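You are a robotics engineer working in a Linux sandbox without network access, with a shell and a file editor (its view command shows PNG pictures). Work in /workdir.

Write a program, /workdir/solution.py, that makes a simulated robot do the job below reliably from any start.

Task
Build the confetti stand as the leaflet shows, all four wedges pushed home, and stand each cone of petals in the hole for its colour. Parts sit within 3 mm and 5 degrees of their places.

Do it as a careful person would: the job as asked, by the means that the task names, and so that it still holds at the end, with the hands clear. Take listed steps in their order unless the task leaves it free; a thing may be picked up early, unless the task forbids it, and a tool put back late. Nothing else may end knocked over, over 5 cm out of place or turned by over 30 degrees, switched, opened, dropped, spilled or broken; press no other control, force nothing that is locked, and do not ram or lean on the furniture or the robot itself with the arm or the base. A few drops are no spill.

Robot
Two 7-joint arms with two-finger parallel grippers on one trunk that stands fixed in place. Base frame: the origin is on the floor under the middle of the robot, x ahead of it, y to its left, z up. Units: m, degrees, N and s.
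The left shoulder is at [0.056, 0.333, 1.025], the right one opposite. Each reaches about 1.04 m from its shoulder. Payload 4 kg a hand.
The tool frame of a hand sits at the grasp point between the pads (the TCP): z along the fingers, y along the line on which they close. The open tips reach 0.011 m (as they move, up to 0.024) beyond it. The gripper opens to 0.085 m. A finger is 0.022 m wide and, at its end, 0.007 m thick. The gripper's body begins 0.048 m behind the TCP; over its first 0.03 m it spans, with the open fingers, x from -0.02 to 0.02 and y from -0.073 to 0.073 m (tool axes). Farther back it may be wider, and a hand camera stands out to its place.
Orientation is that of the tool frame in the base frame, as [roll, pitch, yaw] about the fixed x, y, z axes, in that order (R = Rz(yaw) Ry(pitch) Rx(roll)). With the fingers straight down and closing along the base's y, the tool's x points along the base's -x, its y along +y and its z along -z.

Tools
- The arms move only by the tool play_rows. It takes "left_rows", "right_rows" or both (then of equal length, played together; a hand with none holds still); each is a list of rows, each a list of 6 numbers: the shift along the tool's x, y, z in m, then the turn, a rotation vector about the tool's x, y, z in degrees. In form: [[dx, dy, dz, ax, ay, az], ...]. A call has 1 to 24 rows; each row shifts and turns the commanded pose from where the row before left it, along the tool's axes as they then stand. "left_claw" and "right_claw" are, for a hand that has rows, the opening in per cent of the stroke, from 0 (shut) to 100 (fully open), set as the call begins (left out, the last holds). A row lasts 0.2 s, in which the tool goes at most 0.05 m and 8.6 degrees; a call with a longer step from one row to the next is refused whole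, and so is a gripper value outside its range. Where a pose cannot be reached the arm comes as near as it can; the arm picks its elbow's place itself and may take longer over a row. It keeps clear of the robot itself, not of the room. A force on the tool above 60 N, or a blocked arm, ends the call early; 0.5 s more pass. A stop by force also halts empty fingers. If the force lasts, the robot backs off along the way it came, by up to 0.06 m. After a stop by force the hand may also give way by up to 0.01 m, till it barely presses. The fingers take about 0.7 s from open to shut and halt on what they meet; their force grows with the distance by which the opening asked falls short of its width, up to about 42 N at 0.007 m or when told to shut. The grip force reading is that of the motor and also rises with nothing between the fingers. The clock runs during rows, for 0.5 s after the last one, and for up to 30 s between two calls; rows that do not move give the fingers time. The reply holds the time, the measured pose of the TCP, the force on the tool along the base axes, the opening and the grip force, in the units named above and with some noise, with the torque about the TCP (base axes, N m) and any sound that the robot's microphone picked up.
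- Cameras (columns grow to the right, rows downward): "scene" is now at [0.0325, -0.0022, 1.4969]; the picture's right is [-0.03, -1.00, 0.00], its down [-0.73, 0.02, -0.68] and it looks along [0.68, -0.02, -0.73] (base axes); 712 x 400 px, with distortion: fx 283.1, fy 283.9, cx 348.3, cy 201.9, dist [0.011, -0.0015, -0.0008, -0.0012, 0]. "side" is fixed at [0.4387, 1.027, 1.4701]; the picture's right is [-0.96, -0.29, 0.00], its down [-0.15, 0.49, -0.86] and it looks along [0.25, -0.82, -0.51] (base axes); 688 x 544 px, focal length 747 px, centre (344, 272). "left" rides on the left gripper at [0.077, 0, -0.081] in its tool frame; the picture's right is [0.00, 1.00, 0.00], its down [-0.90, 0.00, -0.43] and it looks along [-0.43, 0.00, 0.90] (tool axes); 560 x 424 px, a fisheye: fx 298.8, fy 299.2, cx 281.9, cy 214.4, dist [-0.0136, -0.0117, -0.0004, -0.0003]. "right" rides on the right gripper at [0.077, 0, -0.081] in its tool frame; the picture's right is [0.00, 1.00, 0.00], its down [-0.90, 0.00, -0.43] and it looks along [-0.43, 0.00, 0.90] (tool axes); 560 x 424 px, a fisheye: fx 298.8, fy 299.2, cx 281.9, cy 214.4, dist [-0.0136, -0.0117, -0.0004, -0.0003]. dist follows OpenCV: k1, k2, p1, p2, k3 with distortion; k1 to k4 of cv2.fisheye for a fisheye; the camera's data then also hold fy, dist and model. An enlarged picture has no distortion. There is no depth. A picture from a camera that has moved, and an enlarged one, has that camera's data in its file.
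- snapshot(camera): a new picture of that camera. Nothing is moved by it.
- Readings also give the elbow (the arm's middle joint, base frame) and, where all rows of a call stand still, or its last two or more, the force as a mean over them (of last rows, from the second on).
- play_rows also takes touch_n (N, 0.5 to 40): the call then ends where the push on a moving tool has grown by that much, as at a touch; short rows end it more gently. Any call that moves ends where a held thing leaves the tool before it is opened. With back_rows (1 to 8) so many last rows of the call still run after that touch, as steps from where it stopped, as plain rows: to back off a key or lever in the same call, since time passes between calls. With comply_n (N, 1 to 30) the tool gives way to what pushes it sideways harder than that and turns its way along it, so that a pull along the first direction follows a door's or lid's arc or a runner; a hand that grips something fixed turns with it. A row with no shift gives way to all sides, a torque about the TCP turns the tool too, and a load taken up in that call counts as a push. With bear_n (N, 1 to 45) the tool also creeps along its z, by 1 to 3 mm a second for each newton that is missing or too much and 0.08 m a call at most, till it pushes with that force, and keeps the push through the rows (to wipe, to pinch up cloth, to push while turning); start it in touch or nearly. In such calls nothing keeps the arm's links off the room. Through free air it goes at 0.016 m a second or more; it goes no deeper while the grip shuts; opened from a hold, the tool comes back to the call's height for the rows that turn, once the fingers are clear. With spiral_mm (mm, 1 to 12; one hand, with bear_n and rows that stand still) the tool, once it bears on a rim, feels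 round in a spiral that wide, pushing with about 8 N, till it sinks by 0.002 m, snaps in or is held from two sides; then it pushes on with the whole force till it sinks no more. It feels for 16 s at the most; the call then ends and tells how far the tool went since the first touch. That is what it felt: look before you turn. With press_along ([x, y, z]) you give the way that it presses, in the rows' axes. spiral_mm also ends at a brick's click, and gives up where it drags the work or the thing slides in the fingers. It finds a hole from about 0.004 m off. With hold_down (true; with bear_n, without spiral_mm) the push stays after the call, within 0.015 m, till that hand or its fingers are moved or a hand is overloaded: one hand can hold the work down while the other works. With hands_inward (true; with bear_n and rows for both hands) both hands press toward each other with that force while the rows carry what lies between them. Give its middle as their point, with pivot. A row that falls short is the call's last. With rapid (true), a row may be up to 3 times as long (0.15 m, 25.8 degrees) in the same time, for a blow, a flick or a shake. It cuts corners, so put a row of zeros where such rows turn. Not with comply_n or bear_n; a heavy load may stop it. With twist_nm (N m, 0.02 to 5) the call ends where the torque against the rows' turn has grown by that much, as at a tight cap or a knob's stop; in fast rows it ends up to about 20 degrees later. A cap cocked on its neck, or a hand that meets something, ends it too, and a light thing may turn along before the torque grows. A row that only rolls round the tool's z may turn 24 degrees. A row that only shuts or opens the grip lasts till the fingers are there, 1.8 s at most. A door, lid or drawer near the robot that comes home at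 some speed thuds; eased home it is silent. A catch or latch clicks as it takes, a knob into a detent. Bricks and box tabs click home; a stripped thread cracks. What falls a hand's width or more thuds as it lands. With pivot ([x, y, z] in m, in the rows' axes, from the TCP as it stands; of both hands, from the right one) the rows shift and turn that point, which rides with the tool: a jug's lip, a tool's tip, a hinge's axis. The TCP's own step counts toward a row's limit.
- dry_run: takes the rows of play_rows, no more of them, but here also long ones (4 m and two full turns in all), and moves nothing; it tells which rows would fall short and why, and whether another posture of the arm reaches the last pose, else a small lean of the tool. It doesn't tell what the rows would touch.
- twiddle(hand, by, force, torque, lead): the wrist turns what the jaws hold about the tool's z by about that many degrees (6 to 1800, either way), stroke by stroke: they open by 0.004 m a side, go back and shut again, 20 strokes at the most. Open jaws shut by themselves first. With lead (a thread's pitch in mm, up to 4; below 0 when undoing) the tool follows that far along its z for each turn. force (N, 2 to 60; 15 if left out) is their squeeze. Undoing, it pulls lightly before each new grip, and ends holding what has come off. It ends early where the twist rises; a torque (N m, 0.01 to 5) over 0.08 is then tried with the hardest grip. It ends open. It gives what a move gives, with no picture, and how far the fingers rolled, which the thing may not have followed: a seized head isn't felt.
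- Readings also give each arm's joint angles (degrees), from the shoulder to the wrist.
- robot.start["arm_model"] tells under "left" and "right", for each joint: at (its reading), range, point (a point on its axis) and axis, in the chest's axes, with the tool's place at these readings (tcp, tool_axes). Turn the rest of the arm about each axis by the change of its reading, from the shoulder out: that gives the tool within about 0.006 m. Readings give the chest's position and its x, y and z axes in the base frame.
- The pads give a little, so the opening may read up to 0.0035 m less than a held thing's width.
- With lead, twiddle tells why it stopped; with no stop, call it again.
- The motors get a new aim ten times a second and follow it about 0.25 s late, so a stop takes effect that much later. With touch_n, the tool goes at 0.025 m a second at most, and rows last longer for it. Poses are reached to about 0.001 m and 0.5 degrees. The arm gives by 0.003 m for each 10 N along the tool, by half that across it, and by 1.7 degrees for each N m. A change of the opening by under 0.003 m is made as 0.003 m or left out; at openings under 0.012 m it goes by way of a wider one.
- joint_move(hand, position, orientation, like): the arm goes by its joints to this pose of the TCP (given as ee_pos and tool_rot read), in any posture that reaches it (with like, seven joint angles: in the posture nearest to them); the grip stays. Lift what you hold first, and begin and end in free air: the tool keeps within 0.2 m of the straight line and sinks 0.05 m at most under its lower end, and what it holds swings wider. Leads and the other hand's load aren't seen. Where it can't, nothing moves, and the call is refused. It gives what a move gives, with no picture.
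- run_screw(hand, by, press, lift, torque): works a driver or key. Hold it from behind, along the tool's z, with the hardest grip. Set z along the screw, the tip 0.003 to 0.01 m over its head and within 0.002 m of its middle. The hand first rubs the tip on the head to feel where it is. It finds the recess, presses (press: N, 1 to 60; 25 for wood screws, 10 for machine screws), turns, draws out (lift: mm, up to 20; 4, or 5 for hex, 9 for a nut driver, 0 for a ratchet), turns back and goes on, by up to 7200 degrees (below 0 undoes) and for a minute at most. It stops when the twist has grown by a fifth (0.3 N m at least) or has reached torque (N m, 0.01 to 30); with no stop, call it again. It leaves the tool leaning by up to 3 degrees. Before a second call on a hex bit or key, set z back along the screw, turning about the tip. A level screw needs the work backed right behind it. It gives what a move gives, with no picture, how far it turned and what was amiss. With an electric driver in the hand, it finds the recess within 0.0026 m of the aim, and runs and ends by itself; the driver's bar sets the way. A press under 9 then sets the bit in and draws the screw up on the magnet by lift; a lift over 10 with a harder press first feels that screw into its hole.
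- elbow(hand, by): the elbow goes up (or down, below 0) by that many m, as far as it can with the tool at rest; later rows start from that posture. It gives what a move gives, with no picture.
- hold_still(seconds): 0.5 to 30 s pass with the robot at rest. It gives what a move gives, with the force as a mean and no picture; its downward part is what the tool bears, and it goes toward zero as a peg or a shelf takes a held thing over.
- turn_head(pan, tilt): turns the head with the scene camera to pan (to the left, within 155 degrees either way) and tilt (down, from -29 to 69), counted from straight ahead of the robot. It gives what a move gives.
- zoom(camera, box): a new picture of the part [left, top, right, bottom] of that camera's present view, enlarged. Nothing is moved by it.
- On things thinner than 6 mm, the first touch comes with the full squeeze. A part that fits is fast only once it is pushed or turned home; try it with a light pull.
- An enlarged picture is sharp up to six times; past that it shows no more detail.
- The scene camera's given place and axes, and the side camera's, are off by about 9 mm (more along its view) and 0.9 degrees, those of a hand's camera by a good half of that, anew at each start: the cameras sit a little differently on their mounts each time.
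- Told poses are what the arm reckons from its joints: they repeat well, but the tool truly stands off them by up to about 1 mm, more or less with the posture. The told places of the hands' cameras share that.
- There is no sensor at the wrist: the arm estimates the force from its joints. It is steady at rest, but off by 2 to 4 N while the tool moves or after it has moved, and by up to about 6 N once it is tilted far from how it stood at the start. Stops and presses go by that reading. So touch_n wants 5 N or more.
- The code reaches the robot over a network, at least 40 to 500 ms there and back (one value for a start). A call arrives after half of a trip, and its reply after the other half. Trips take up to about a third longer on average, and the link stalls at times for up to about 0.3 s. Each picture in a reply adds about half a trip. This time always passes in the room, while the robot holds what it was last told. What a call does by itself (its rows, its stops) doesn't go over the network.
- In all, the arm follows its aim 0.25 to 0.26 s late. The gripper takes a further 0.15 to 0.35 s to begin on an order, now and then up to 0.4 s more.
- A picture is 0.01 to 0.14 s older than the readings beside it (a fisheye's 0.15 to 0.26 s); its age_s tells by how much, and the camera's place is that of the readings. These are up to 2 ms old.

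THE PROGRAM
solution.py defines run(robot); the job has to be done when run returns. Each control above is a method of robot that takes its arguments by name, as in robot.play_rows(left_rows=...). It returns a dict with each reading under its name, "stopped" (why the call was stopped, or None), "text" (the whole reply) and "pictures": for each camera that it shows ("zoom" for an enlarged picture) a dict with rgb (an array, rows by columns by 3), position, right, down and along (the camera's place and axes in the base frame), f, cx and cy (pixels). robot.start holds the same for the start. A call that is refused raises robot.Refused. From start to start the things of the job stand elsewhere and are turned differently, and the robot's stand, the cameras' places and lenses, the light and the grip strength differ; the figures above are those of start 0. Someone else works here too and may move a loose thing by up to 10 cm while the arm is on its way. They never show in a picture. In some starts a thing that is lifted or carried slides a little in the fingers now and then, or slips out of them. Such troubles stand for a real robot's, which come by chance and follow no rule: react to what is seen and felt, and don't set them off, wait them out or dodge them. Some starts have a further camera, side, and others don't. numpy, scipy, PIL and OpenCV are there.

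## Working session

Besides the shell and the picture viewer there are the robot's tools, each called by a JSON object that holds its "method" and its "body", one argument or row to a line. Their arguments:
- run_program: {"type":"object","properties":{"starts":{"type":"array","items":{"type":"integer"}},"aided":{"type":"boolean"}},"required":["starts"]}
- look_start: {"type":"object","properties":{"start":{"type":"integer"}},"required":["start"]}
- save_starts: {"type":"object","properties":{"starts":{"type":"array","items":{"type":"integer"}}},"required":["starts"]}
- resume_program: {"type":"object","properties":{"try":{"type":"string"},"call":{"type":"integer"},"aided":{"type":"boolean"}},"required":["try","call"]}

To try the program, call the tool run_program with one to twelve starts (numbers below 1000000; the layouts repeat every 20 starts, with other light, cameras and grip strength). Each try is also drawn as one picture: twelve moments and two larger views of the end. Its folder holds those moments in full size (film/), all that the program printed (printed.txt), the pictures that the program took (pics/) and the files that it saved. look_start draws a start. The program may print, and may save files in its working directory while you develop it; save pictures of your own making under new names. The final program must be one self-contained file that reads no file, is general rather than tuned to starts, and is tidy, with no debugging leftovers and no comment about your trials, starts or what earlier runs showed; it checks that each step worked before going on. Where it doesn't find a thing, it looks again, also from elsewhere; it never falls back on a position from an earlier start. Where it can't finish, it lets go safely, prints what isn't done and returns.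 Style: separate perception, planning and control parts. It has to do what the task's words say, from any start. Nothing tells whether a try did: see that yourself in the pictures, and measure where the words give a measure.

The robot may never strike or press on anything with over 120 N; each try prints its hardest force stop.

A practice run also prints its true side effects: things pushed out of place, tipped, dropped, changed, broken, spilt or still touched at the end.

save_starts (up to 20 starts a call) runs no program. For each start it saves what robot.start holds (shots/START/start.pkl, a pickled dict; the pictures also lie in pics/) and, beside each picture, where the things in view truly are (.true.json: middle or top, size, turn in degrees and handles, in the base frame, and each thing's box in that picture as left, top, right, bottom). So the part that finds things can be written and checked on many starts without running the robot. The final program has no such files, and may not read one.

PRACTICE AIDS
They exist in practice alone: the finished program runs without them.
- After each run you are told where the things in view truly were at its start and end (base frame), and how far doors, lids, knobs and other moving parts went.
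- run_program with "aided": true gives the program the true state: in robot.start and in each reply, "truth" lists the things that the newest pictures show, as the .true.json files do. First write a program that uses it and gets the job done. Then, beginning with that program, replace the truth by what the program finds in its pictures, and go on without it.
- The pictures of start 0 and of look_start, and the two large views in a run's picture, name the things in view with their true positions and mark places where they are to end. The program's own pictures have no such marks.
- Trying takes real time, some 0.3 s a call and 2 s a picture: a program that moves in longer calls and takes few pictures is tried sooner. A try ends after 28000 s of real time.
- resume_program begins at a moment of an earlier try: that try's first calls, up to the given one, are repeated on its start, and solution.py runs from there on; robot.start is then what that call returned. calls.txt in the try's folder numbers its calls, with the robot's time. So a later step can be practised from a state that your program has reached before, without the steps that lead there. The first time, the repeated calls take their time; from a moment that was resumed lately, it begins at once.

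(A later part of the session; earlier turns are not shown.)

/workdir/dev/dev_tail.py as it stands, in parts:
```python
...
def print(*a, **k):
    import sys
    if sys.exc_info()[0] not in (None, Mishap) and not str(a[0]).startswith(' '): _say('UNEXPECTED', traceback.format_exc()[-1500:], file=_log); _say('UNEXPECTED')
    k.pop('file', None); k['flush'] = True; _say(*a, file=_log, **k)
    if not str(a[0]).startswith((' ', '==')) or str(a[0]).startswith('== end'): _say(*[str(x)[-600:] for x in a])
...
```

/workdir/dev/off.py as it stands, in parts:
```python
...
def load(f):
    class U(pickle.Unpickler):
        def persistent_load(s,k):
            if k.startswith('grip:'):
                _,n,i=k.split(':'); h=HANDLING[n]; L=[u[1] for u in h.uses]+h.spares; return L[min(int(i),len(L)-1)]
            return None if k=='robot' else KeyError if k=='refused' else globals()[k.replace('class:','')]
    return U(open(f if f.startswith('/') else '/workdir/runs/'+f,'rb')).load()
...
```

{"method": "run_program", "body": {
  "starts": [44,42,2,7,9,14],
  "aided": true
}}

```text
start 44: the program ran to its end; ended at 320 s after 166 calls; force stops 0; side effects: none; picture: runs/031_start44/film.png
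truly, at the start (base frame, m): stand base middle [0.801, -0.021, 0.751], turned -86.0 degrees; stand side middle [0.765, -0.248, 0.845], turned -89.0 degrees; stand side middle [0.766, -0.308, 0.845], turned -89.0 degrees; front rail middle [0.732, -0.41, 0.761], turned 2.0 degrees; sign board middle [0.733, -0.46, 0.772], turned 2.0 degrees; cone shelf middle [0.545, -0.019, 0.758], turned -87.0 degrees; locking wedge middle [0.52, -0.246, 0.747], turned 84.0 degrees; locking wedge middle [0.521, -0.342, 0.747], turned -78.0 degrees; cone shelf middle [0.631, -0.015, 0.758], turned -87.0 degrees; locking wedge middle [0.582, -0.231, 0.747], turned 80.0 degrees; locking wedge middle [0.614, -0.314, 0.747], turned -84.0 degrees; confetti cone middle [0.615, 0.41, 0.802], turned -70.0 degrees; confetti cone middle [0.708, 0.367, 0.802], turned -20.0 degrees; confetti cone middle [0.548, 0.385, 0.802], turned 30.0 degrees; confetti cone middle [0.665, 0.275, 0.802], turned 80.0 degrees; confetti cone middle [0.775, 0.392, 0.802], turned 130.0 degrees
truly, at the end (base frame, m): stand base middle [0.801, -0.021, 0.751], turned -86.0 degrees; stand side middle [0.789, 0.114, 0.847], turned -86.0 degrees; stand side middle [0.808, -0.155, 0.847], turned -86.0 degrees; front rail middle [0.732, -0.41, 0.761], turned 2.0 degrees; sign board middle [0.733, -0.46, 0.772], turned 2.0 degrees; cone shelf middle [0.545, -0.019, 0.758], turned -87.0 degrees; locking wedge middle [0.52, -0.246, 0.747], turned 84.0 degrees; locking wedge middle [0.521, -0.342, 0.747], turned -78.0 degrees; cone shelf middle [0.631, -0.015, 0.758], turned -87.0 degrees; locking wedge middle [0.582, -0.231, 0.747], turned 80.0 degrees; locking wedge middle [0.614, -0.314, 0.747], turned -84.0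 degrees; confetti cone middle [0.615, 0.41, 0.802], turned -70.0 degrees; confetti cone middle [0.708, 0.367, 0.802], turned -20.0 degrees; confetti cone middle [0.548, 0.385, 0.802], turned 30.0 degrees; confetti cone middle [0.665, 0.275, 0.802], turned 80.0 degrees; confetti cone middle [0.775, 0.392, 0.802], turned 130.0 degrees
the left side: the side slipped out of the fingers
the right side: the side slipped out of the fingers
== end t=319 calls=166 real=604 left: 18

start 42: the program ran to its end; ended at 268 s after 152 calls; force stops 0; side effects: none; picture: runs/031_start42/film.png
truly, at the start (base frame, m): stand base middle [0.781, -0.011, 0.751], turned -88.0 degrees; stand side middle [0.769, -0.25, 0.845], turned -85.0 degrees; stand side middle [0.775, -0.31, 0.845], turned -85.0 degrees; front rail middle [0.672, -0.404, 0.761], turned -8.0 degrees; sign board middle [0.665, -0.454, 0.772], turned -8.0 degrees; cone shelf middle [0.542, -0.048, 0.758], turned -89.0 degrees; locking wedge middle [0.512, -0.256, 0.747], turned 105.0 degrees; locking wedge middle [0.549, -0.334, 0.747], turned -109.0 degrees; cone shelf middle [0.628, -0.047, 0.758], turned -89.0 degrees; locking wedge middle [0.643, -0.303, 0.747], turned 86.0 degrees; locking wedge middle [0.589, -0.271, 0.747], turned -120.0 degrees; confetti cone middle [0.61, 0.387, 0.802], turned -67.0 degrees; confetti cone middle [0.704, 0.348, 0.802], turned -17.0 degrees; confetti cone middle [0.544, 0.359, 0.802], turned 33.0 degrees; confetti cone middle [0.665, 0.254, 0.802], turned 83.0 degrees; confetti cone middle [0.771, 0.376, 0.802], turned 133.0 degrees
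truly, at the end (base frame, m): stand base middle [0.781, -0.011, 0.751], turned -88.0 degrees; stand side middle [0.775, 0.124, 0.847], turned -88.0 degrees; stand side middle [0.783, -0.146, 0.847], turned -88.0 degrees; front rail middle [0.672, -0.404, 0.761], turned -8.0 degrees; sign board middle [0.665, -0.454, 0.772], turned -8.0 degrees; cone shelf middle [0.542, -0.048, 0.758], turned -89.0 degrees; locking wedge middle [0.512, -0.256, 0.747], turned 105.0 degrees; locking wedge middle [0.549, -0.334, 0.747], turned -109.0 degrees; cone shelf middle [0.628, -0.047, 0.758], turned -89.0 degrees; locking wedge middle [0.643, -0.303, 0.747], turned 86.0 degrees; locking wedge middle [0.589, -0.271, 0.747], turned -120.0 degrees; confetti cone middle [0.61, 0.387, 0.802], turned -67.0 degrees; confetti cone middle [0.704, 0.348, 0.802], turned -17.0 degrees; confetti cone middle [0.544, 0.359, 0.802], turned 33.0 degrees; confetti cone middle [0.665, 0.254, 0.802], turned 83.0 degrees; confetti cone middle [0.771, 0.376, 0.802], turned 133.0 degrees
the left side: the side slipped out of the fingers
the right side: the side slipped out of the fingers
== end t=268 calls=152 real=574 left: 18

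start 2: the program ran to its end; ended at 291 s after 171 calls; force stops 0; side effects: none; picture: runs/031_start2/film.png
truly, at the start (base frame, m): stand base middle [0.781, -0.011, 0.751], turned -88.0 degrees; stand side middle [0.769, -0.25, 0.845], turned -85.0 degrees; stand side middle [0.775, -0.31, 0.845], turned -85.0 degrees; front rail middle [0.672, -0.404, 0.761], turned -8.0 degrees; sign board middle [0.665, -0.454, 0.772], turned -8.0 degrees; cone shelf middle [0.542, -0.048, 0.758], turned -89.0 degrees; locking wedge middle [0.512, -0.256, 0.747], turned 105.0 degrees; locking wedge middle [0.549, -0.334, 0.747], turned -109.0 degrees; cone shelf middle [0.628, -0.047, 0.758], turned -89.0 degrees; locking wedge middle [0.643, -0.303, 0.747], turned 86.0 degrees; locking wedge middle [0.589, -0.271, 0.747], turned -120.0 degrees; confetti cone middle [0.61, 0.387, 0.802], turned -67.0 degrees; confetti cone middle [0.704, 0.348, 0.802], turned -17.0 degrees; confetti cone middle [0.544, 0.359, 0.802], turned 33.0 degrees; confetti cone middle [0.665, 0.254, 0.802], turned 83.0 degrees; confetti cone middle [0.771, 0.376, 0.802], turned 133.0 degrees
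truly, at the end (base frame, m): stand base middle [0.781, -0.011, 0.751], turned -88.0 degrees; stand side middle [0.783, -0.147, 0.847], turned -88.0 degrees; stand side middle [0.775, 0.124, 0.847], turned -88.0 degrees; front rail middle [0.672, -0.404, 0.761], turned -8.0 degrees; sign board middle [0.665, -0.454, 0.772], turned -8.0 degrees; cone shelf middle [0.542, -0.048, 0.758], turned -89.0 degrees; locking wedge middle [0.512, -0.256, 0.747], turned 105.0 degrees; locking wedge middle [0.549, -0.334, 0.747], turned -109.0 degrees; cone shelf middle [0.628, -0.047, 0.758], turned -89.0 degrees; locking wedge middle [0.643, -0.303, 0.747], turned 86.0 degrees; locking wedge middle [0.589, -0.271, 0.747], turned -120.0 degrees; confetti cone middle [0.61, 0.387, 0.802], turned -67.0 degrees; confetti cone middle [0.704, 0.348, 0.802], turned -17.0 degrees; confetti cone middle [0.544, 0.359, 0.802], turned 33.0 degrees; confetti cone middle [0.665, 0.254, 0.802], turned 83.0 degrees; confetti cone middle [0.771, 0.376, 0.802], turned 133.0 degrees
the left side: the side slipped out of the fingers
the right side: the side slipped out of the fingers
== end t=291 calls=171 real=456 left: 18

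start 7: the program ran to its end; ended at 387 s after 192 calls; force stops 0; side effects: none; picture: runs/031_start7/film.png
truly, at the start (base frame, m): stand base middle [0.788, -0.016, 0.751], turned -94.0 degrees; stand side middle [0.782, -0.244, 0.845], turned -100.0 degrees; stand side middle [0.772, -0.303, 0.845], turned -100.0 degrees; front rail middle [0.742, -0.412, 0.761], turned -1.0 degrees; sign board middle [0.741, -0.462, 0.772], turned -1.0 degrees; cone shelf middle [0.533, -0.012, 0.758], turned -91.0 degrees; locking wedge middle [0.535, -0.219, 0.747], turned 72.0 degrees; locking wedge middle [0.558, -0.292, 0.747], turned -121.0 degrees; cone shelf middle [0.619, -0.014, 0.758], turned -91.0 degrees; locking wedge middle [0.643, -0.308, 0.747], turned 85.0 degrees; locking wedge middle [0.613, -0.253, 0.747], turned -65.0 degrees; confetti cone middle [0.616, 0.384, 0.802], turned -80.0 degrees; confetti cone middle [0.7, 0.325, 0.802], turned -30.0 degrees; confetti cone middle [0.545, 0.372, 0.802], turned 20.0 degrees; confetti cone middle [0.641, 0.242, 0.802], turned 70.0 degrees; confetti cone middle [0.771, 0.337, 0.802], turned 120.0 degrees
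truly, at the end (base frame, m): stand base middle [0.788, -0.016, 0.751], turned -94.0 degrees; stand side middle [0.795, 0.118, 0.847], turned -94.0 degrees; stand side middle [0.777, -0.151, 0.848], turned -94.0 degrees; front rail middle [0.742, -0.412, 0.761], turned -1.0 degrees; sign board middle [0.741, -0.462, 0.772], turned -1.0 degrees; cone shelf middle [0.533, -0.012, 0.758], turned -91.0 degrees; locking wedge middle [0.535, -0.219, 0.747], turned 72.0 degrees; locking wedge middle [0.558, -0.292, 0.747], turned -121.0 degrees; cone shelf middle [0.619, -0.014, 0.758], turned -91.0 degrees; locking wedge middle [0.643, -0.308, 0.747], turned 85.0 degrees; locking wedge middle [0.613, -0.253, 0.747], turned -65.0 degrees; confetti cone middle [0.616, 0.384, 0.802], turned -80.0 degrees; confetti cone middle [0.7, 0.325, 0.802], turned -30.0 degrees; confetti cone middle [0.545, 0.372, 0.802], turned 20.0 degrees; confetti cone middle [0.641, 0.242, 0.802], turned 70.0 degrees; confetti cone middle [0.771, 0.337, 0.802], turned 120.0 degrees
the left side: the side slipped out of the fingers
the right side: the side slipped out of the fingers
the right side: the hands can't get at the part
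== end t=386 calls=192 real=753 left: 18

start 9: the program ran to its end; ended at 440 s after 205 calls; force stops 0; side effects: none; picture: runs/031_start9/film.png
truly, at the start (base frame, m): stand base middle [0.808, -0.006, 0.751], turned -91.0 degrees; stand side middle [0.811, -0.227, 0.845], turned -83.0 degrees; stand side middle [0.818, -0.286, 0.845], turned -83.0 degrees; front rail middle [0.757, -0.389, 0.761], turned 0.0 degrees; sign board middle [0.756, -0.439, 0.772], turned 0.0 degrees; cone shelf middle [0.552, 0.007, 0.758], turned -88.0 degrees; locking wedge middle [0.649, -0.214, 0.747], turned 52.0 degrees; locking wedge middle [0.659, -0.309, 0.747], turned -109.0 degrees; cone shelf middle [0.638, 0.011, 0.758], turned -88.0 degrees; locking wedge middle [0.53, -0.202, 0.747], turned 117.0 degrees; locking wedge middle [0.605, -0.195, 0.747], turned -99.0 degrees; confetti cone middle [0.612, 0.384, 0.802], turned -88.0 degrees; confetti cone middle [0.686, 0.314, 0.802], turned -38.0 degrees; confetti cone middle [0.54, 0.382, 0.802], turned 12.0 degrees; confetti cone middle [0.616, 0.24, 0.802], turned 62.0 degrees; confetti cone middle [0.758, 0.316, 0.802], turned 112.0 degrees
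truly, at the end (base frame, m): stand base middle [0.808, -0.006, 0.751], turned -91.0 degrees; stand side middle [0.803, -0.142, 0.847], turned -91.0 degrees; stand side middle [0.81, 0.129, 0.847], turned -91.0 degrees; front rail middle [0.757, -0.389, 0.761], turned 0.0 degrees; sign board middle [0.756, -0.439, 0.772], turned 0.0 degrees; cone shelf middle [0.552, 0.007, 0.758], turned -88.0 degrees; locking wedge middle [0.649, -0.214, 0.747], turned 52.0 degrees; locking wedge middle [0.659, -0.309, 0.747], turned -109.0 degrees; cone shelf middle [0.638, 0.011, 0.758], turned -88.0 degrees; locking wedge middle [0.53, -0.202, 0.747], turned 117.0 degrees; locking wedge middle [0.605, -0.195, 0.747], turned -99.0 degrees; confetti cone middle [0.612, 0.384, 0.802], turned -88.0 degrees; confetti cone middle [0.686, 0.314, 0.802], turned -38.0 degrees; confetti cone middle [0.54, 0.382, 0.802], turned 12.0 degrees; confetti cone middle [0.616, 0.24, 0.802], turned 62.0 degrees; confetti cone middle [0.758, 0.316, 0.802], turned 112.0 degrees
the left side: the side slipped out of the fingers
the right side: the hands can't get at the part
the right side: the side slipped out of the fingers
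== end t=440 calls=205 real=894 left: 18

start 14: the program ran to its end; ended at 354 s after 177 calls; force stops 0; side effects: none; picture: runs/031_start14/film.png
truly, at the start (base frame, m): stand base middle [0.784, -0.013, 0.751], turned -92.0 degrees; stand side middle [0.805, -0.239, 0.845], turned -92.0 degrees; stand side middle [0.804, -0.299, 0.845], turned -92.0 degrees; front rail middle [0.757, -0.384, 0.761], turned 1.0 degrees; sign board middle [0.758, -0.434, 0.772], turned 1.0 degrees; cone shelf middle [0.536, -0.023, 0.758], turned -85.0 degrees; locking wedge middle [0.505, -0.282, 0.747], turned 91.0 degrees; locking wedge middle [0.663, -0.32, 0.747], turned -100.0 degrees; cone shelf middle [0.622, -0.016, 0.758], turned -85.0 degrees; locking wedge middle [0.638, -0.237, 0.747], turned 107.0 degrees; locking wedge middle [0.575, -0.248, 0.747], turned -113.0 degrees; confetti cone middle [0.61, 0.385, 0.802], turned -94.0 degrees; confetti cone middle [0.677, 0.308, 0.802], turned -44.0 degrees; confetti cone middle [0.538, 0.39, 0.802], turned 6.0 degrees; confetti cone middle [0.6, 0.241, 0.802], turned 56.0 degrees; confetti cone middle [0.748, 0.304, 0.802], turned 106.0 degrees
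truly, at the end (base frame, m): stand base middle [0.784, -0.013, 0.751], turned -92.0 degrees; stand side middle [0.786, 0.122, 0.847], turned -92.0 degrees; stand side middle [0.778, -0.148, 0.848], turned -92.0 degrees; front rail middle [0.757, -0.384, 0.761], turned 1.0 degrees; sign board middle [0.758, -0.434, 0.772], turned 1.0 degrees; cone shelf middle [0.536, -0.023, 0.758], turned -85.0 degrees; locking wedge middle [0.505, -0.282, 0.747], turned 91.0 degrees; locking wedge middle [0.663, -0.32, 0.747], turned -100.0 degrees; cone shelf middle [0.622, -0.016, 0.758], turned -85.0 degrees; locking wedge middle [0.638, -0.237, 0.747], turned 107.0 degrees; locking wedge middle [0.575, -0.248, 0.747], turned -113.0 degrees; confetti cone middle [0.61, 0.385, 0.802], turned -94.0 degrees; confetti cone middle [0.677, 0.308, 0.802], turned -44.0 degrees; confetti cone middle [0.538, 0.39, 0.802], turned 6.0 degrees; confetti cone middle [0.6, 0.241, 0.802], turned 56.0 degrees; confetti cone middle [0.748, 0.304, 0.802], turned 106.0 degrees
the left side: the side slipped out of the fingers
the right side: the side slipped out of the fingers
== end t=352 calls=177 real=643 left: 18
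```

```bash
cd /workdir; ls shots | head -30 | tr '\n' ' '; ls shots/0/pics start0/pics; python3 -c "
import json
for t in json.load(open('shots/0/pics/000_scene.true.json')): print(t)" 2>&1 | cut -c1-260 | head -12; grep -h "misplacement side" runs/030_start4[0135]/log.txt | awk 'NR<=14' | cut -c1-100;  grep -h STATE runs/030_start4[05]/log.txt | grep -o "\(base\|side\|rail\|sign\|shelf\)\[[^]]*\]" | tr '\n' ' '
```

```text
0 1 10 11 12 13 14 15 16 17 18 19 2 3 4 5 6 7 8 9 shots/0/pics:
000_left.json
000_left.png
000_left.true.json
000_right.json
000_right.png
000_right.true.json
000_scene.json
000_scene.png
000_scene.true.json
000_side.json
000_side.png
000_side.true.json

start0/pics:
000_left.json
000_left.png
000_right.json
000_right.png
000_scene.json
000_scene.png
000_side.json
000_side.png
time_s
things
  misplacement side [ 4.5   0.92 29.1 ] [ 4.2 -0.1 27.5 -0.3 -1.  -0. ]
  misplacement side [0.48 0.96 1.39] [-0.4  0.9  1.3  0.1 -0.   0. ]
  misplacement side [2.34 1.15 0.83] [-2.3  0.4  0.8 -0.1 -0.  -0.3]
  misplacement side [ 0.43  2.47 28.74] [ 0.4  1.9 28.7 -0.1  0.  -0.1]
  misplacement side [0.81 1.09 0.75] [-0.8  0.2  0.7 -0.2  0.  -0.2]
  misplacement side [2.32 0.22 0.39] [-2.1  0.1  0.3  0.1 -0.1  0. ]
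  misplacement side [ 1.85  0.97 29.64] [ 1.7  0.9 28.7  0.2 -0.6  0. ]
  misplacement side [2.13 0.26 1.58] [ 0.8 -0.   1.   0.1  0.4  0. ]
  misplacement side [0.76 0.64 0.8 ] [-0.4 -0.3  0.2  0.1  0.4  0. ]
  misplacement side [1.86 0.23 0.86] [-1.8 -0.2  0.8 -0.1 -0.   0. ]
  misplacement side [ 1.82  2.69 15.04] [ 1.6  0.6 13.8 -0.7 -0.8 -0. ]
  misplacement side [1.5  1.31 0.99] [ 1.4  0.5 -0.7  0.4 -0.2 -0.4]
  misplacement side [1.8  0.1  0.55] [-1.8  0.   0.4 -0.   0.1 -0. ]
  misplacement side [ 5.39  1.64 23.74] [ 5.2  1.4 22.7  0.  -0.6 -0.1]
shelf[806.5, -18.3, 897.6, -0.0, -0.3, 0.1] shelf[741.5, -18.4, 857.4, -0.0, -0.1, 0.1] base[777.2, -18.6, 762.4, -0.0, 0.0, 0.1] side[774.7, 116.5, 762.9, -0.1, -0.0, -0.3] side[775.4, -153.4, 762.7, -0.0, -0.1, -0.0] rail[697.6, -18.1, 772.6, 0.0, -0.8, 0.1] sign[852.8, -18.5, 921.9, -0.0, -0.3, 0.1] shelf[833.9, -1.6, 897.9, 0.1, 0.1, -0.1] shelf[769.9, -1.3, 857.5, -0.1, -0.0, -0.4] base[805.9, -1.9, 762.3, 0.0, -0.0, -0.2] side[804.3, 133.5, 762.8, 0.1, -0.1, -0.3] side[803.2, -136.7, 763.1, -0.1, -0.2, -0.3] rail[726.1, -1.2, 772.6, -0.1, -0.7, -0.3] sign[881.4, -1.7, 921.9, -0.1, -0.5, -0.3] 
```

```bash
cd /workdir; ls; ls dev; cat dev/build.sh; wc -l dev/p*.py; cat dev/p0_head.py dev/p1_solids.py
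```

```text
dev
pics
runs
shots
solution.py
start0
build.sh
cal004.pkl
dev_tail.py
e1.py
e2.py
e3.py
e4.py
e5.py
e6.py
ed.py
explib.py
g1.py
ik1.py
ik2.py
kin.py
lg
m1.py
m2.py
m3.py
m4.py
m5.py
m6.py
m7.py
mk.sh
mont.py
off.py
old
old_p3_swing.py
p0_head.py
p1_solids.py
p2_perception.py
p2b_finding.py
p3_planning.py
p4_control.py
p5_bench.py
p6_job.py
reach.py
show.py
t1.py
t10.py
t11.py
t12.py
t13.py
t14.py
t15.py
t16.py
t17.py
t18.py
t19.py
t2.py
t20.py
t21.py
t22.py
t23.py
t24.py
t25.py
t26.py
t3.py
t4.py
t5.py
t6.py
t7.py
t8.py
t9.py
t_hand.py
tools.py
x_cone.py
x_d1.py
x_d2.py
x_d3.py
x_drop.py
x_seat.py
#!/bin/bash
# build.sh final | build.sh [RESUME] [STOP] [experiment file]
cd /workdir/dev
if [ "$1" = final ]; then cat $(ls p[0-9]*_*.py | LC_ALL=C sort) > ../solution.py; exit; fi
{ cat $(ls p[0-9]*_*.py | LC_ALL=C sort); echo; echo "RESUME, STOP, VERBOSE, DUMP, EXPERIMENT = '$1', '$2', 1, ${DUMP:-0}, None"; cat dev_tail.py; [ -n "$3" ] && cat $3; } > ../solution.py
python3 -m pyflakes ../solution.py 2>/dev/null | head; python3 -c "import ast;ast.parse(open('../solution.py').read())"
   101 dev/p0_head.py
   331 dev/p1_solids.py
   268 dev/p2_perception.py
   205 dev/p2b_finding.py
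   468 dev/p3_planning.py
   226 dev/p4_control.py
   274 dev/p5_bench.py
   489 dev/p6_job.py
  2362 total
"""Builds the confetti stand from its leaflet and fills it with the cones of petals.

The file has five parts: geometry, models of the things, perception, planning and control,
followed by the steps of the job. Lengths are in metres unless a name or a comment says mm.
"""
import itertools

import cv2
import numpy as np
from scipy.spatial import ConvexHull
from scipy.spatial.distance import cdist
from scipy.spatial.transform import Rotation

MM = 0.001


# ======================================================================================
# Geometry
# ======================================================================================

def pose(rotation=None, position=(0, 0, 0)):
    T = np.eye(4)
    if rotation is not None:
        T[:3, :3] = rotation
    T[:3, 3] = position
    return T


def shift(x=0.0, y=0.0, z=0.0):
    return pose(None, (x, y, z))


def rot(vector):
    return cv2.Rodrigues(np.asarray(vector, float))[0]


def rotvec(rotation):
    return Rotation.from_matrix(rotation).as_rotvec()


def rot_x(degrees):
    return rot([np.radians(degrees), 0, 0])


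def rot_y(degrees):
    return rot([0, np.radians(degrees), 0])


def rot_z(degrees):
    return rot([0, 0, np.radians(degrees)])


def inverse(T):
    return np.linalg.inv(T)


def apply(T, points):
    return np.asarray(points, float) @ T[:3, :3].T + T[:3, 3]


def nudge(six):
    """The pose made of a shift and a rotation vector."""
    return pose(rot(six[3:]), six[:3])


def flat(x, y, z, yaw):
    return pose(rot_z(yaw), (x, y, z))


def yaw_of(T):
    return np.degrees(np.arctan2(T[1, 0], T[0, 0]))


def wrap(degrees):
    return (degrees + 180) % 360 - 180


def unit(v):
    return v / np.maximum(np.linalg.norm(v, axis=-1, keepdims=True), 1e-12)


def apart(A, B):
    """Distance and angle (degrees) between two poses."""
    return np.linalg.norm(A[:3, 3] - B[:3, 3]), np.degrees(np.linalg.norm(rotvec(A[:3, :3].T @ B[:3, :3])))


def blend(A, B, share):
    turn = rotvec(A[:3, :3].T @ B[:3, :3])
    return pose(A[:3, :3] @ rot(turn * share), A[:3, 3] + (B[:3, 3] - A[:3, 3]) * share)


def tipping(up):
    """The least turn that brings that axis of a body upright."""
    axis = np.cross(up, (0, 0, 1))
    return rot(unit(axis if np.linalg.norm(axis) > 1e-6 else np.array([0, 1.0, 0])) * np.arccos(np.clip(up[2], -1, 1)))


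def pointing(yaw, lean, roll=0.0):
    """Tool orientation: fingers down, leaning toward the heading yaw, camera on the upper side."""
    return rot_z(yaw) @ rot_y(-lean) @ np.diag([1.0, -1.0, -1.0]) @ rot_z(roll)



# ======================================================================================
# Models of the things
# ======================================================================================

class Plate:
    """A flat outline with holes (mm), drawn out between two levels along the third axis (by names, or as rows)."""

    def __init__(self, outline, levels, axes="xyz", holes=()):
        self.loops = [self._wound(outline, 1)] + [self._wound(hole, -1) for hole in holes]
        self.levels = np.array(levels) * MM
        self.frame = np.eye(3)[["xyz".index(axis) for axis in axes]] if isinstance(axes, str) else axes
        self.starts = np.vstack(self.loops)
        self.runs = np.vstack([np.roll(loop, -1, 0) - loop for loop in self.loops])
        self.corners = np.vstack([np.c_[self.loops[0], np.full(len(self.loops[0]), level)]
                                  for level in self.levels]) @ self.frame

    @staticmethod
    def _wound(points, sense):
        loop = np.array(points, float) * MM
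        area = np.sum(loop[:, 0] * np.roll(loop[:, 1], -1) - loop[:, 1] * np.roll(loop[:, 0], -1))
        return loop if area * sense > 0 else loop[::-1]

    def edges(self):
        """Yields each edge as its two ends and the normals of its two faces."""
        for loop in self.loops:
            ahead = np.roll(loop, -1, 0)
            runs = unit(ahead - loop)
            walls = np.c_[runs[:, 1], -runs[:, 0], np.zeros(len(loop))]
            for i in range(len(loop)):
                for level, cap in zip(self.levels, (-1.0, 1.0)):
                    yield np.array([[*loop[i], level], [*ahead[i], level], walls[i], [0, 0, cap]]) @ self.frame
                if walls[i] @ walls[i - 1] < 0.9:
                    yield np.array([[*loop[i], self.levels[0]], [*loop[i], self.levels[1]],
                                    walls[i], walls[i - 1]]) @ self.frame

    def hides(self, points, eye):
        """Whether the plate lies between each point and the eye."""
        points, eye = points @ self.frame.T, self.frame @ eye
        rays = eye - points
        depth = np.where(np.abs(rays[:, 2:]) < 1e-9, 1e-9, rays[:, 2:])
        cuts = np.clip(np.sort((self.levels - points[:, 2:]) / depth, axis=1), 0, 1)
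        near = points[:, :2] + cuts[:, :1] * rays[:, :2]
        far = points[:, :2] + cuts[:, 1:] * rays[:, :2]
        close = (cuts[:, 1] > cuts[:, 0]) & np.all(np.maximum(near, far) >= self.starts.min(0), 1) \
            & np.all(np.minimum(near, far) <= self.starts.max(0), 1)
        offset = self.starts - near[close, None]
        run = (far - near)[close, None] + 1e-9
        det = run[..., 0] * self.runs[:, 1] - run[..., 1] * self.runs[:, 0] + 1e-30
        on_ray = (offset[..., 0] * self.runs[:, 1] - offset[..., 1] * self.runs[:, 0]) / det
        on_edge = (offset[..., 0] * run[..., 1] - offset[..., 1] * run[..., 0]) / det
        crossed = (on_edge >= 0) & (on_edge < 1) & (on_ray > 0)
        hidden = np.zeros(len(points), bool)
        hidden[close] = (crossed & (on_ray < 1)).any(1) | (crossed.sum(1) % 2 == 1)
        return hidden


class Hull:
    """The convex body around some points (mm)."""

    def __init__(self, points):
        self.corners = np.array(points, float) * MM
        self.hull = ConvexHull(self.corners)
        self.planes = np.unique(self.hull.equations.round(9), axis=0)

    def edges(self):
        normals = self.hull.equations[:, :3]
        for i, neighbours in enumerate(self.hull.neighbors):
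            for k, j in enumerate(neighbours):
                if j > i and normals[i] @ normals[j] < 0.999:
                    yield np.vstack([self.corners[np.delete(self.hull.simplices[i], k)], normals[i], normals[j]])

    def hides(self, points, eye):
        outside = points @ self.planes[:, :3].T + self.planes[:, 3]
        rate = (eye - points) @ self.planes[:, :3].T + 1e-15
        cut = -outside / rate
        enters = np.where(rate < 0, cut, 0).max(1)
        leaves = np.where(rate > 0, cut, 1).min(1)
        return np.maximum(enters, 0) < np.minimum(leaves, 1)


class Shape:
    """A rigid body: solids with points along their edges to see it by, and blocks to keep clear of.

    A block is (x range, y range, z range, radius of its upright edges) in mm; left out, each solid gives one.
    """

    def __init__(self, solids, blocks=None, spacing=1.5, keep=None):
        self.solids = solids
        every = np.vstack([solid.corners for solid in solids])
        self.corners = np.array(list(itertools.product(*zip(every.min(0), every.max(0)))))
        self.middle = self.corners.mean(0)
        self.radius = np.linalg.norm(self.corners[0] - self.middle)
        samples = []
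        for start, end, face_a, face_b in itertools.chain(*(solid.edges() for solid in solids)):
            count = max(1, round(np.linalg.norm(end - start) / (spacing * MM)))
            samples += [[start + (end - start) * (i + 0.5) / count, unit(end - start), face_a, face_b]
                        for i in range(count)]
        samples = np.array(samples)
        if keep is not None:
            samples = samples[keep(*samples[:, 0].T / MM)]
        # Any leading share of the points is spread over the whole body, with more weight on the rarer directions.
        ways = np.argmax(np.abs(samples[:, 1]), 1)
        samples = samples[np.argsort(np.arange(len(samples)) * 0.618034 % 1 * np.sqrt(np.bincount(ways)[ways]))]
        self.points, self.tangents, self.face_a, self.face_b = samples.transpose(1, 0, 2)
        self.spacing = spacing * MM
        blocks = blocks or [(*zip(solid.corners.min(0) / MM, solid.corners.max(0) / MM), 0) for solid in solids]
        spans = np.array([block[:3] for block in blocks], float) * MM
        self.block_middles, self.block_halves = spans.mean(2), (spans[..., 1] - spans[..., 0]) / 2
        self.block_rounding = np.array([block[3] for block in blocks]) * MM

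    def hides(self, T, points, eye):
        """Whether the body, standing at T, lies between each point and the eye."""
        local = inverse(T)
        points, eye = apply(local, points), apply(local, eye)
        rays = unit(points - eye)
        near = np.linalg.norm(np.cross(rays, self.middle - eye), axis=1) < self.radius
        hidden = np.zeros(len(points), bool)
        if near.any():
            hidden[near] = np.any([solid.hides(points[near], eye) for solid in self.solids], axis=0)
        return hidden

    def resting(self, up):
        """The body's pose when it lies with that axis up, on the plane z = 0 and with its middle over the origin."""
        turn = tipping(unit(np.array(up, float)))
        lowest = min((solid.corners @ turn[2]).min() for solid in self.solids)
        return pose(turn, (*-(turn @ self.middle)[:2], -lowest))

    def skin(self):
        """Points spread over the body, for keeping it clear of others while it is carried."""
        return self.points[:max(40, int(len(self.points) * self.spacing / 0.012))]


class Thing:
    """A body somewhere in the room."""

    def __init__(self, name, shape, T):
        self.name, self.shape, self.T = name, shape, T
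        self.paint = PAINT_OF.get(name)
        self.origin = None                           # where a hand last took it from
        self.lost_at = None                          # while it is lost: the spot to look around

    @property
    def middle(self):
        return apply(self.T, self.shape.middle)

    @property
    def corners(self):
        return apply(self.T, self.shape.corners)

    @property
    def up(self):
        """Which of its own axes points up."""
        k = np.argmax(np.abs(self.T[2, :3]))
        return tuple(int(np.sign(self.T[2, k]) * (i == k)) for i in range(3))

    @property
    def laid(self):
        """Its pose if it sank level onto the table."""
        turn = tipping(self.T[:3, :3] @ self.up) @ self.T[:3, :3]
        lowest = (self.shape.corners @ turn[2]).min()
        return pose(turn, (*(self.middle - turn @ self.shape.middle)[:2], TABLE - lowest))

    @property
    def lost(self):
        return self.lost_at is not None


def misplacement(thing, seat):
    """How far the thing's furthest corner is from where it would be at that pose, along each axis of the pose."""
    return np.abs(apply(inverse(seat) @ thing.T, thing.shape.corners) - thing.shape.corners).max(0)


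def distances(points, thing):
    """How far each point is from the blocks of a thing (below 0 inside); for far points, a bound from below."""
    shape = thing.shape
    local = apply(inverse(thing.T), points)
    found = np.linalg.norm(local - shape.middle, axis=1) - shape.radius
    near = found < 0.11
    beyond = np.abs(local[near, None] - shape.block_middles) - shape.block_halves
    sideways = beyond[..., :2] + shape.block_rounding[:, None]
    sideways = np.linalg.norm(np.maximum(sideways, 0), axis=2) + np.minimum(sideways.max(2), 0) - shape.block_rounding
    both = np.stack([sideways, beyond[..., 2]], 2)
    found[near] = (np.linalg.norm(np.maximum(both, 0), axis=2) + np.minimum(both.max(2), 0)).min(1)
    return found


def box(x, y, z):
    return Hull(list(itertools.product(x, y, z)))


def rectangle(u, v, half_u, half_v):
    return [(u - half_u, v - half_v), (u + half_u, v - half_v), (u + half_u, v + half_v), (u - half_u, v + half_v)]


def circle(u, v, radius, count=32):
    angles = np.arange(count) * 2 * np.pi / count
    return list(zip(u + radius * np.cos(angles), v + radius * np.sin(angles)))


def bevelled(u, half, start, end, bevel, at_start):
    """A notch (bevelled where it starts) or a tab (bevelled where it ends) on an edge that runs along u."""
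    way = np.sign(end - start)
    if at_start:
        flank = [(half + bevel[0], start), (half, start + way * bevel[1]), (half, end)]
    else:
        flank = [(half, start), (half, end - way * bevel[1]), (half - bevel[0], end)]
    return [(u - du, v) for du, v in flank] + [(u + du, v) for du, v in flank[::-1]]


# The kit, in mm. The stand's frame sits on top of the base: x to the back, y along the shelves.
TABLE = 0.74
SPAN = 135                                           # from the middle to each side
TIERS = {"lower": (-34, 86), "upper": (31, 126)}     # a tab's x and the shoulder under it
SHELF_THICKNESS, TAB_HEIGHT, TENON_DEPTH = 9, 29, 14
RAIL_NOTCH, SIGN_NOTCH = (-78, 20), (78, 169.4)      # x and floor of the notches in a side
NOTCH_DEPTH, BOARD_NOTCH_DEPTH = 16, 10
HOLES = [96, 48, 0, -48, -96]                        # along a shelf, from left to right as the robot sees it
CONE_PROUD = {"tray": 24.5, "shelf": 23}             # a cone's rim over the board that holds it
TRAY_HEIGHT = 92
TRAY_SPOTS = [(72 * i - 108, 72 * j) for i in range(3) for j in (1, 0, -1)] + [(108, 0)]


def make_side():
    (low_x, low_z), (up_x, up_z) = TIERS["lower"], TIERS["upper"]
    outline = [(-90, 0), (-90, 36), *bevelled(RAIL_NOTCH[0], 3, 36, RAIL_NOTCH[1], (2, 3), True), (-66, 36),
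               (-66, low_z), *bevelled(low_x, 12, low_z, low_z + TAB_HEIGHT, (3, 3), False), (-0.8, low_z),
               (-0.8, up_z), *bevelled(up_x, 12, up_z, up_z + TAB_HEIGHT, (3, 3), False), (66.2, up_z),
               (66.2, 185), *bevelled(SIGN_NOTCH[0], 3, 185, SIGN_NOTCH[1], (2, 3), True), (90, 185),
               (90, 0), *bevelled(0, 40, 0, -TENON_DEPTH, (2, 2), False)[::-1]]
    holes = [rectangle(x, z + 13.7, 4.5, 5) for x, z in TIERS.values()]
    steps = [((-90, 90), 36), ((-66, 90), low_z), ((-1, 90), up_z), ((66, 90), 185),
             *(((x - 12, x + 12), z + TAB_HEIGHT) for x, z in TIERS.values())]
    return Shape([Plate(outline, (-4.5, 4.5), "xzy", holes)], [(x, (-4.5, 4.5), (0, top), 0) for x, top in steps])


def make_board(height):
    notches = [point for y in (-SPAN, SPAN) for point in bevelled(y, 5, 0, BOARD_NOTCH_DEPTH, (2, 3), True)]
    return Shape([Plate([(-155, 0), *notches, (155, 0), (155, height), (-155, height)], (-2.5, 2.5), "yzx")])


BASE = Shape([Plate(rectangle(0, 0, 95, 170), (-22, 0), holes=[rectangle(0, y, 41, 5.4) for y in (-SPAN, SPAN)])])
SIDE = make_side()
RAIL, SIGN = make_board(30), make_board(52)
SHELF = Shape([Plate(rectangle(0, 0, 28, 170), (-SHELF_THICKNESS, 0),
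                     holes=[circle(0, y, 16.5) for y in HOLES] + [rectangle(0, y, 12.7, 5.2) for y in (-SPAN, SPAN)])])
WEDGE = Shape([box((-7.7, 7.7), (-11.8, 0), (0, 14.6)),
               Hull([(x * sign, y, z) for x, y, *levels in ((4, 0, 0, 8.4), (4, 14, 0, 8), (2.6, 18.1, 1.2, 6.4))
                     for sign in (-1, 1) for z in levels])], spacing=0.5)
CONE = Shape([Hull([(*point, 0) for point in circle(0, 0, 20.8)] + [(*point, -110) for point in circle(0, 0, 1.5)])],
             [((-r, r), (-r, r), z, r) for r, z in ((21, (-12, 0)), (19, (-40, -12)), (14, (-110, -40)))],
             spacing=1.4, keep=lambda x, y, z: z > -105)
RACK = Shape([box((-95, 95), (-50, 50), (0, 20))])
HOLDER = Shape([box((-40, 40), (-165, 165), (0, 14))])
CARRIER = Shape([box((-65, 65), (-150, 150), (0, 6)), *(box((-65, 65), (y - 6, y + 6), (6, 14)) for y in (-120, 120))])
TRAY = Shape([Plate(rectangle(0, 0, 138, 100.5), (86, TRAY_HEIGHT)), box((-138, -132), (-100.5, 100.5), (0, 86)),
              box((132, 138), (-100.5, 100.5), (0, 86)), box((-138, 138), (-100.5, 100.5), (0, 5))],
             [((-138, 138), (-100.5, 100.5), (0, TRAY_HEIGHT), 0)])

# The leaflet leans back on its foot. Its last panel shows the stand from above, here with the panel's middle and scale.
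SHEET_AXES = np.array([[0, -1, 0], [0, 0, 1], [-1, 0, 0]]) @ rot_y(30).T
PLAN_MIDDLE, PLAN_SCALE = np.array([100.6, 45.2]), 0.361
LEAFLET = Shape([Plate(rectangle(0, 150, 210, 150), (-0.2, 0), SHEET_AXES,
                       [rectangle(*PLAN_MIDDLE, 170 * PLAN_SCALE, 95 * PLAN_SCALE),
                        *(rectangle(u, v, 49.8, 43) for u in (-151, -50.3, 50.3, 151) for v in (138.5, 226))])],
                [((25 * k, 165), (-210, 210), (-7, 44 * (k + 1)), 0) for k in range(6)], spacing=4)

# How the kit is laid out: each carrier, its height over the table, its usual heading, and the parts on it.
KIT = {
    "carrier": (CARRIER, 0, 0, [("shelf", SHELF, shift(x * MM, 0, 0.023)) for x in (-43, 43)]),
    "base": (BASE, 0.022, 0, []),
    "rack": (RACK, 0, 0, [("side", SIDE, shift(0, y * MM, 0.020)) for y in (30, -30)]),
    "holder": (HOLDER, 0, -90, [("rail", RAIL, shift(-0.025, 0, 0.006)), ("sign", SIGN, shift(0.025, 0, 0.006))]),
    "tray": (TRAY, 0, 0, [("cone", CONE, shift(x * MM, y * MM, (TRAY_HEIGHT + CONE_PROUD["tray"]) * MM))
                          for x, y in TRAY_SPOTS]),
    "leaflet": (LEAFLET, 0.007, 0, []),
}

# Each paint's hue (the logarithms of red and of blue over green), and how far from it a picture may be.
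HUES = {"white": ((0.06, -0.1), 0.17), "wood": ((0.2, -0.39), 0.22), "green": ((-0.32, -0.32), 0.27),
        "brown": ((0.36, -0.3), 0.27), "pink": ((0.48, 0.05), 0.27), "red": ((1.1, 0.15), 0.5)}
PAINT_OF = {"side": "wood", "rail": "white", "shelf": "white", "sign": "green", "wedge": "brown"}

# The axes that may point up when a part has fallen: it lies, or leans on something.
UPRIGHT = (0, 0, 1)
RESTS = {
    "side": [(0, -1, 0), (0, 1, 0), UPRIGHT, *((0, way, up) for up in (0.3, 0.8, 2.5) for way in (1, -1))],
    "rail": [(1, 0, 0), (1, 0, 0.5), (1, 0, -0.5), (0.6, 0, 1)],
    "sign": [(1, 0, 0), (1, 0, 0.5), (1, 0, -0.5), (0.6, 0, 1)],
    "shelf": [UPRIGHT, (0.4, 0, 1)],
    "wedge": [UPRIGHT, (1, 0, 0), (-1, 0, 0), (0, 1, 0), (0, 0, -1)],
    "cone": [(1, 0, 0.175)],
}

# The turns in its own frame that leave a part as it is.
HALF_TURN = pose(rot_z(180))
SHELF_FLIP = pose(rot_y(180), (0, 0, -SHELF_THICKNESS * MM))
SYMMETRIES = {
    "side": [np.eye(4)],
    "rail": [np.eye(4), HALF_TURN],
    "sign": [np.eye(4)],
    "shelf": [np.eye(4), HALF_TURN, SHELF_FLIP, SHELF_FLIP @ HALF_TURN],
    "cone": [pose(rot_z(angle)) for angle in range(0, 360, 15)],
}


def fingertip(gap):
    """How far the fingers reach beyond the TCP at that opening."""
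    return np.sqrt(0.0575 ** 2 - (gap / 2 - 0.0057) ** 2) - 0.0335


def hand_spheres(gap):
    """The gripper at that opening as spheres (x, y, z, radius) in the tool frame."""
    half, tip = gap / MM / 2, fingertip(gap) / MM
    knuckle = np.array([half + 7.5, tip - 44])
    swing = np.arctan2(knuckle[1] + 77.5, knuckle[0] - 13.2) - np.arctan2(44, 37) - 0.12
    crank = np.array([30.6 + 31.7 * np.cos(swing), -83.5 + 31.7 * np.sin(swing)])
    heel = knuckle + (18, -6.5)
    links = [((half + 3.5, tip - 3.5), (half + 3.5, tip - 34), 3.5, (-7.5, 0, 7.5)),
             ((half + 8, tip - 13), (half + 8, tip - 36), 4, (-5, 5)),
             ((half + 10, tip - 40), heel, 7, (-7, 7)),
             (knuckle, (13.2, -77.5), 6.5, (-13, 0, 13)),
             (heel, crank, 7, (-7, 7)),
             (crank, (30.6, -83.5), 8, (-7, 7))]
    spheres = [(x, side * y, z, radius) for start, end, radius, across in links for x in across for side in (-1, 1)
               for y, z in np.linspace(start, end, 1 + round(np.hypot(*np.subtract(end, start)) / (1.3 * radius)))]
    spheres += [(0, y, -68, 20) for y in (-20, 0, 20)] + [(0, 0, z, 44) for z in range(-108, -310, -25)]
    spheres += [(-44, y, z, 18) for y in (-6, 6) for z in (-90, -106)] + [(52, 0, -105, 12)]
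    spheres += [(82, y, -97, 22) for y in (-8, 8)] + [(55, y, -149, 25) for y in (-25, 0, 25)]
    return np.array(spheres) * MM
```

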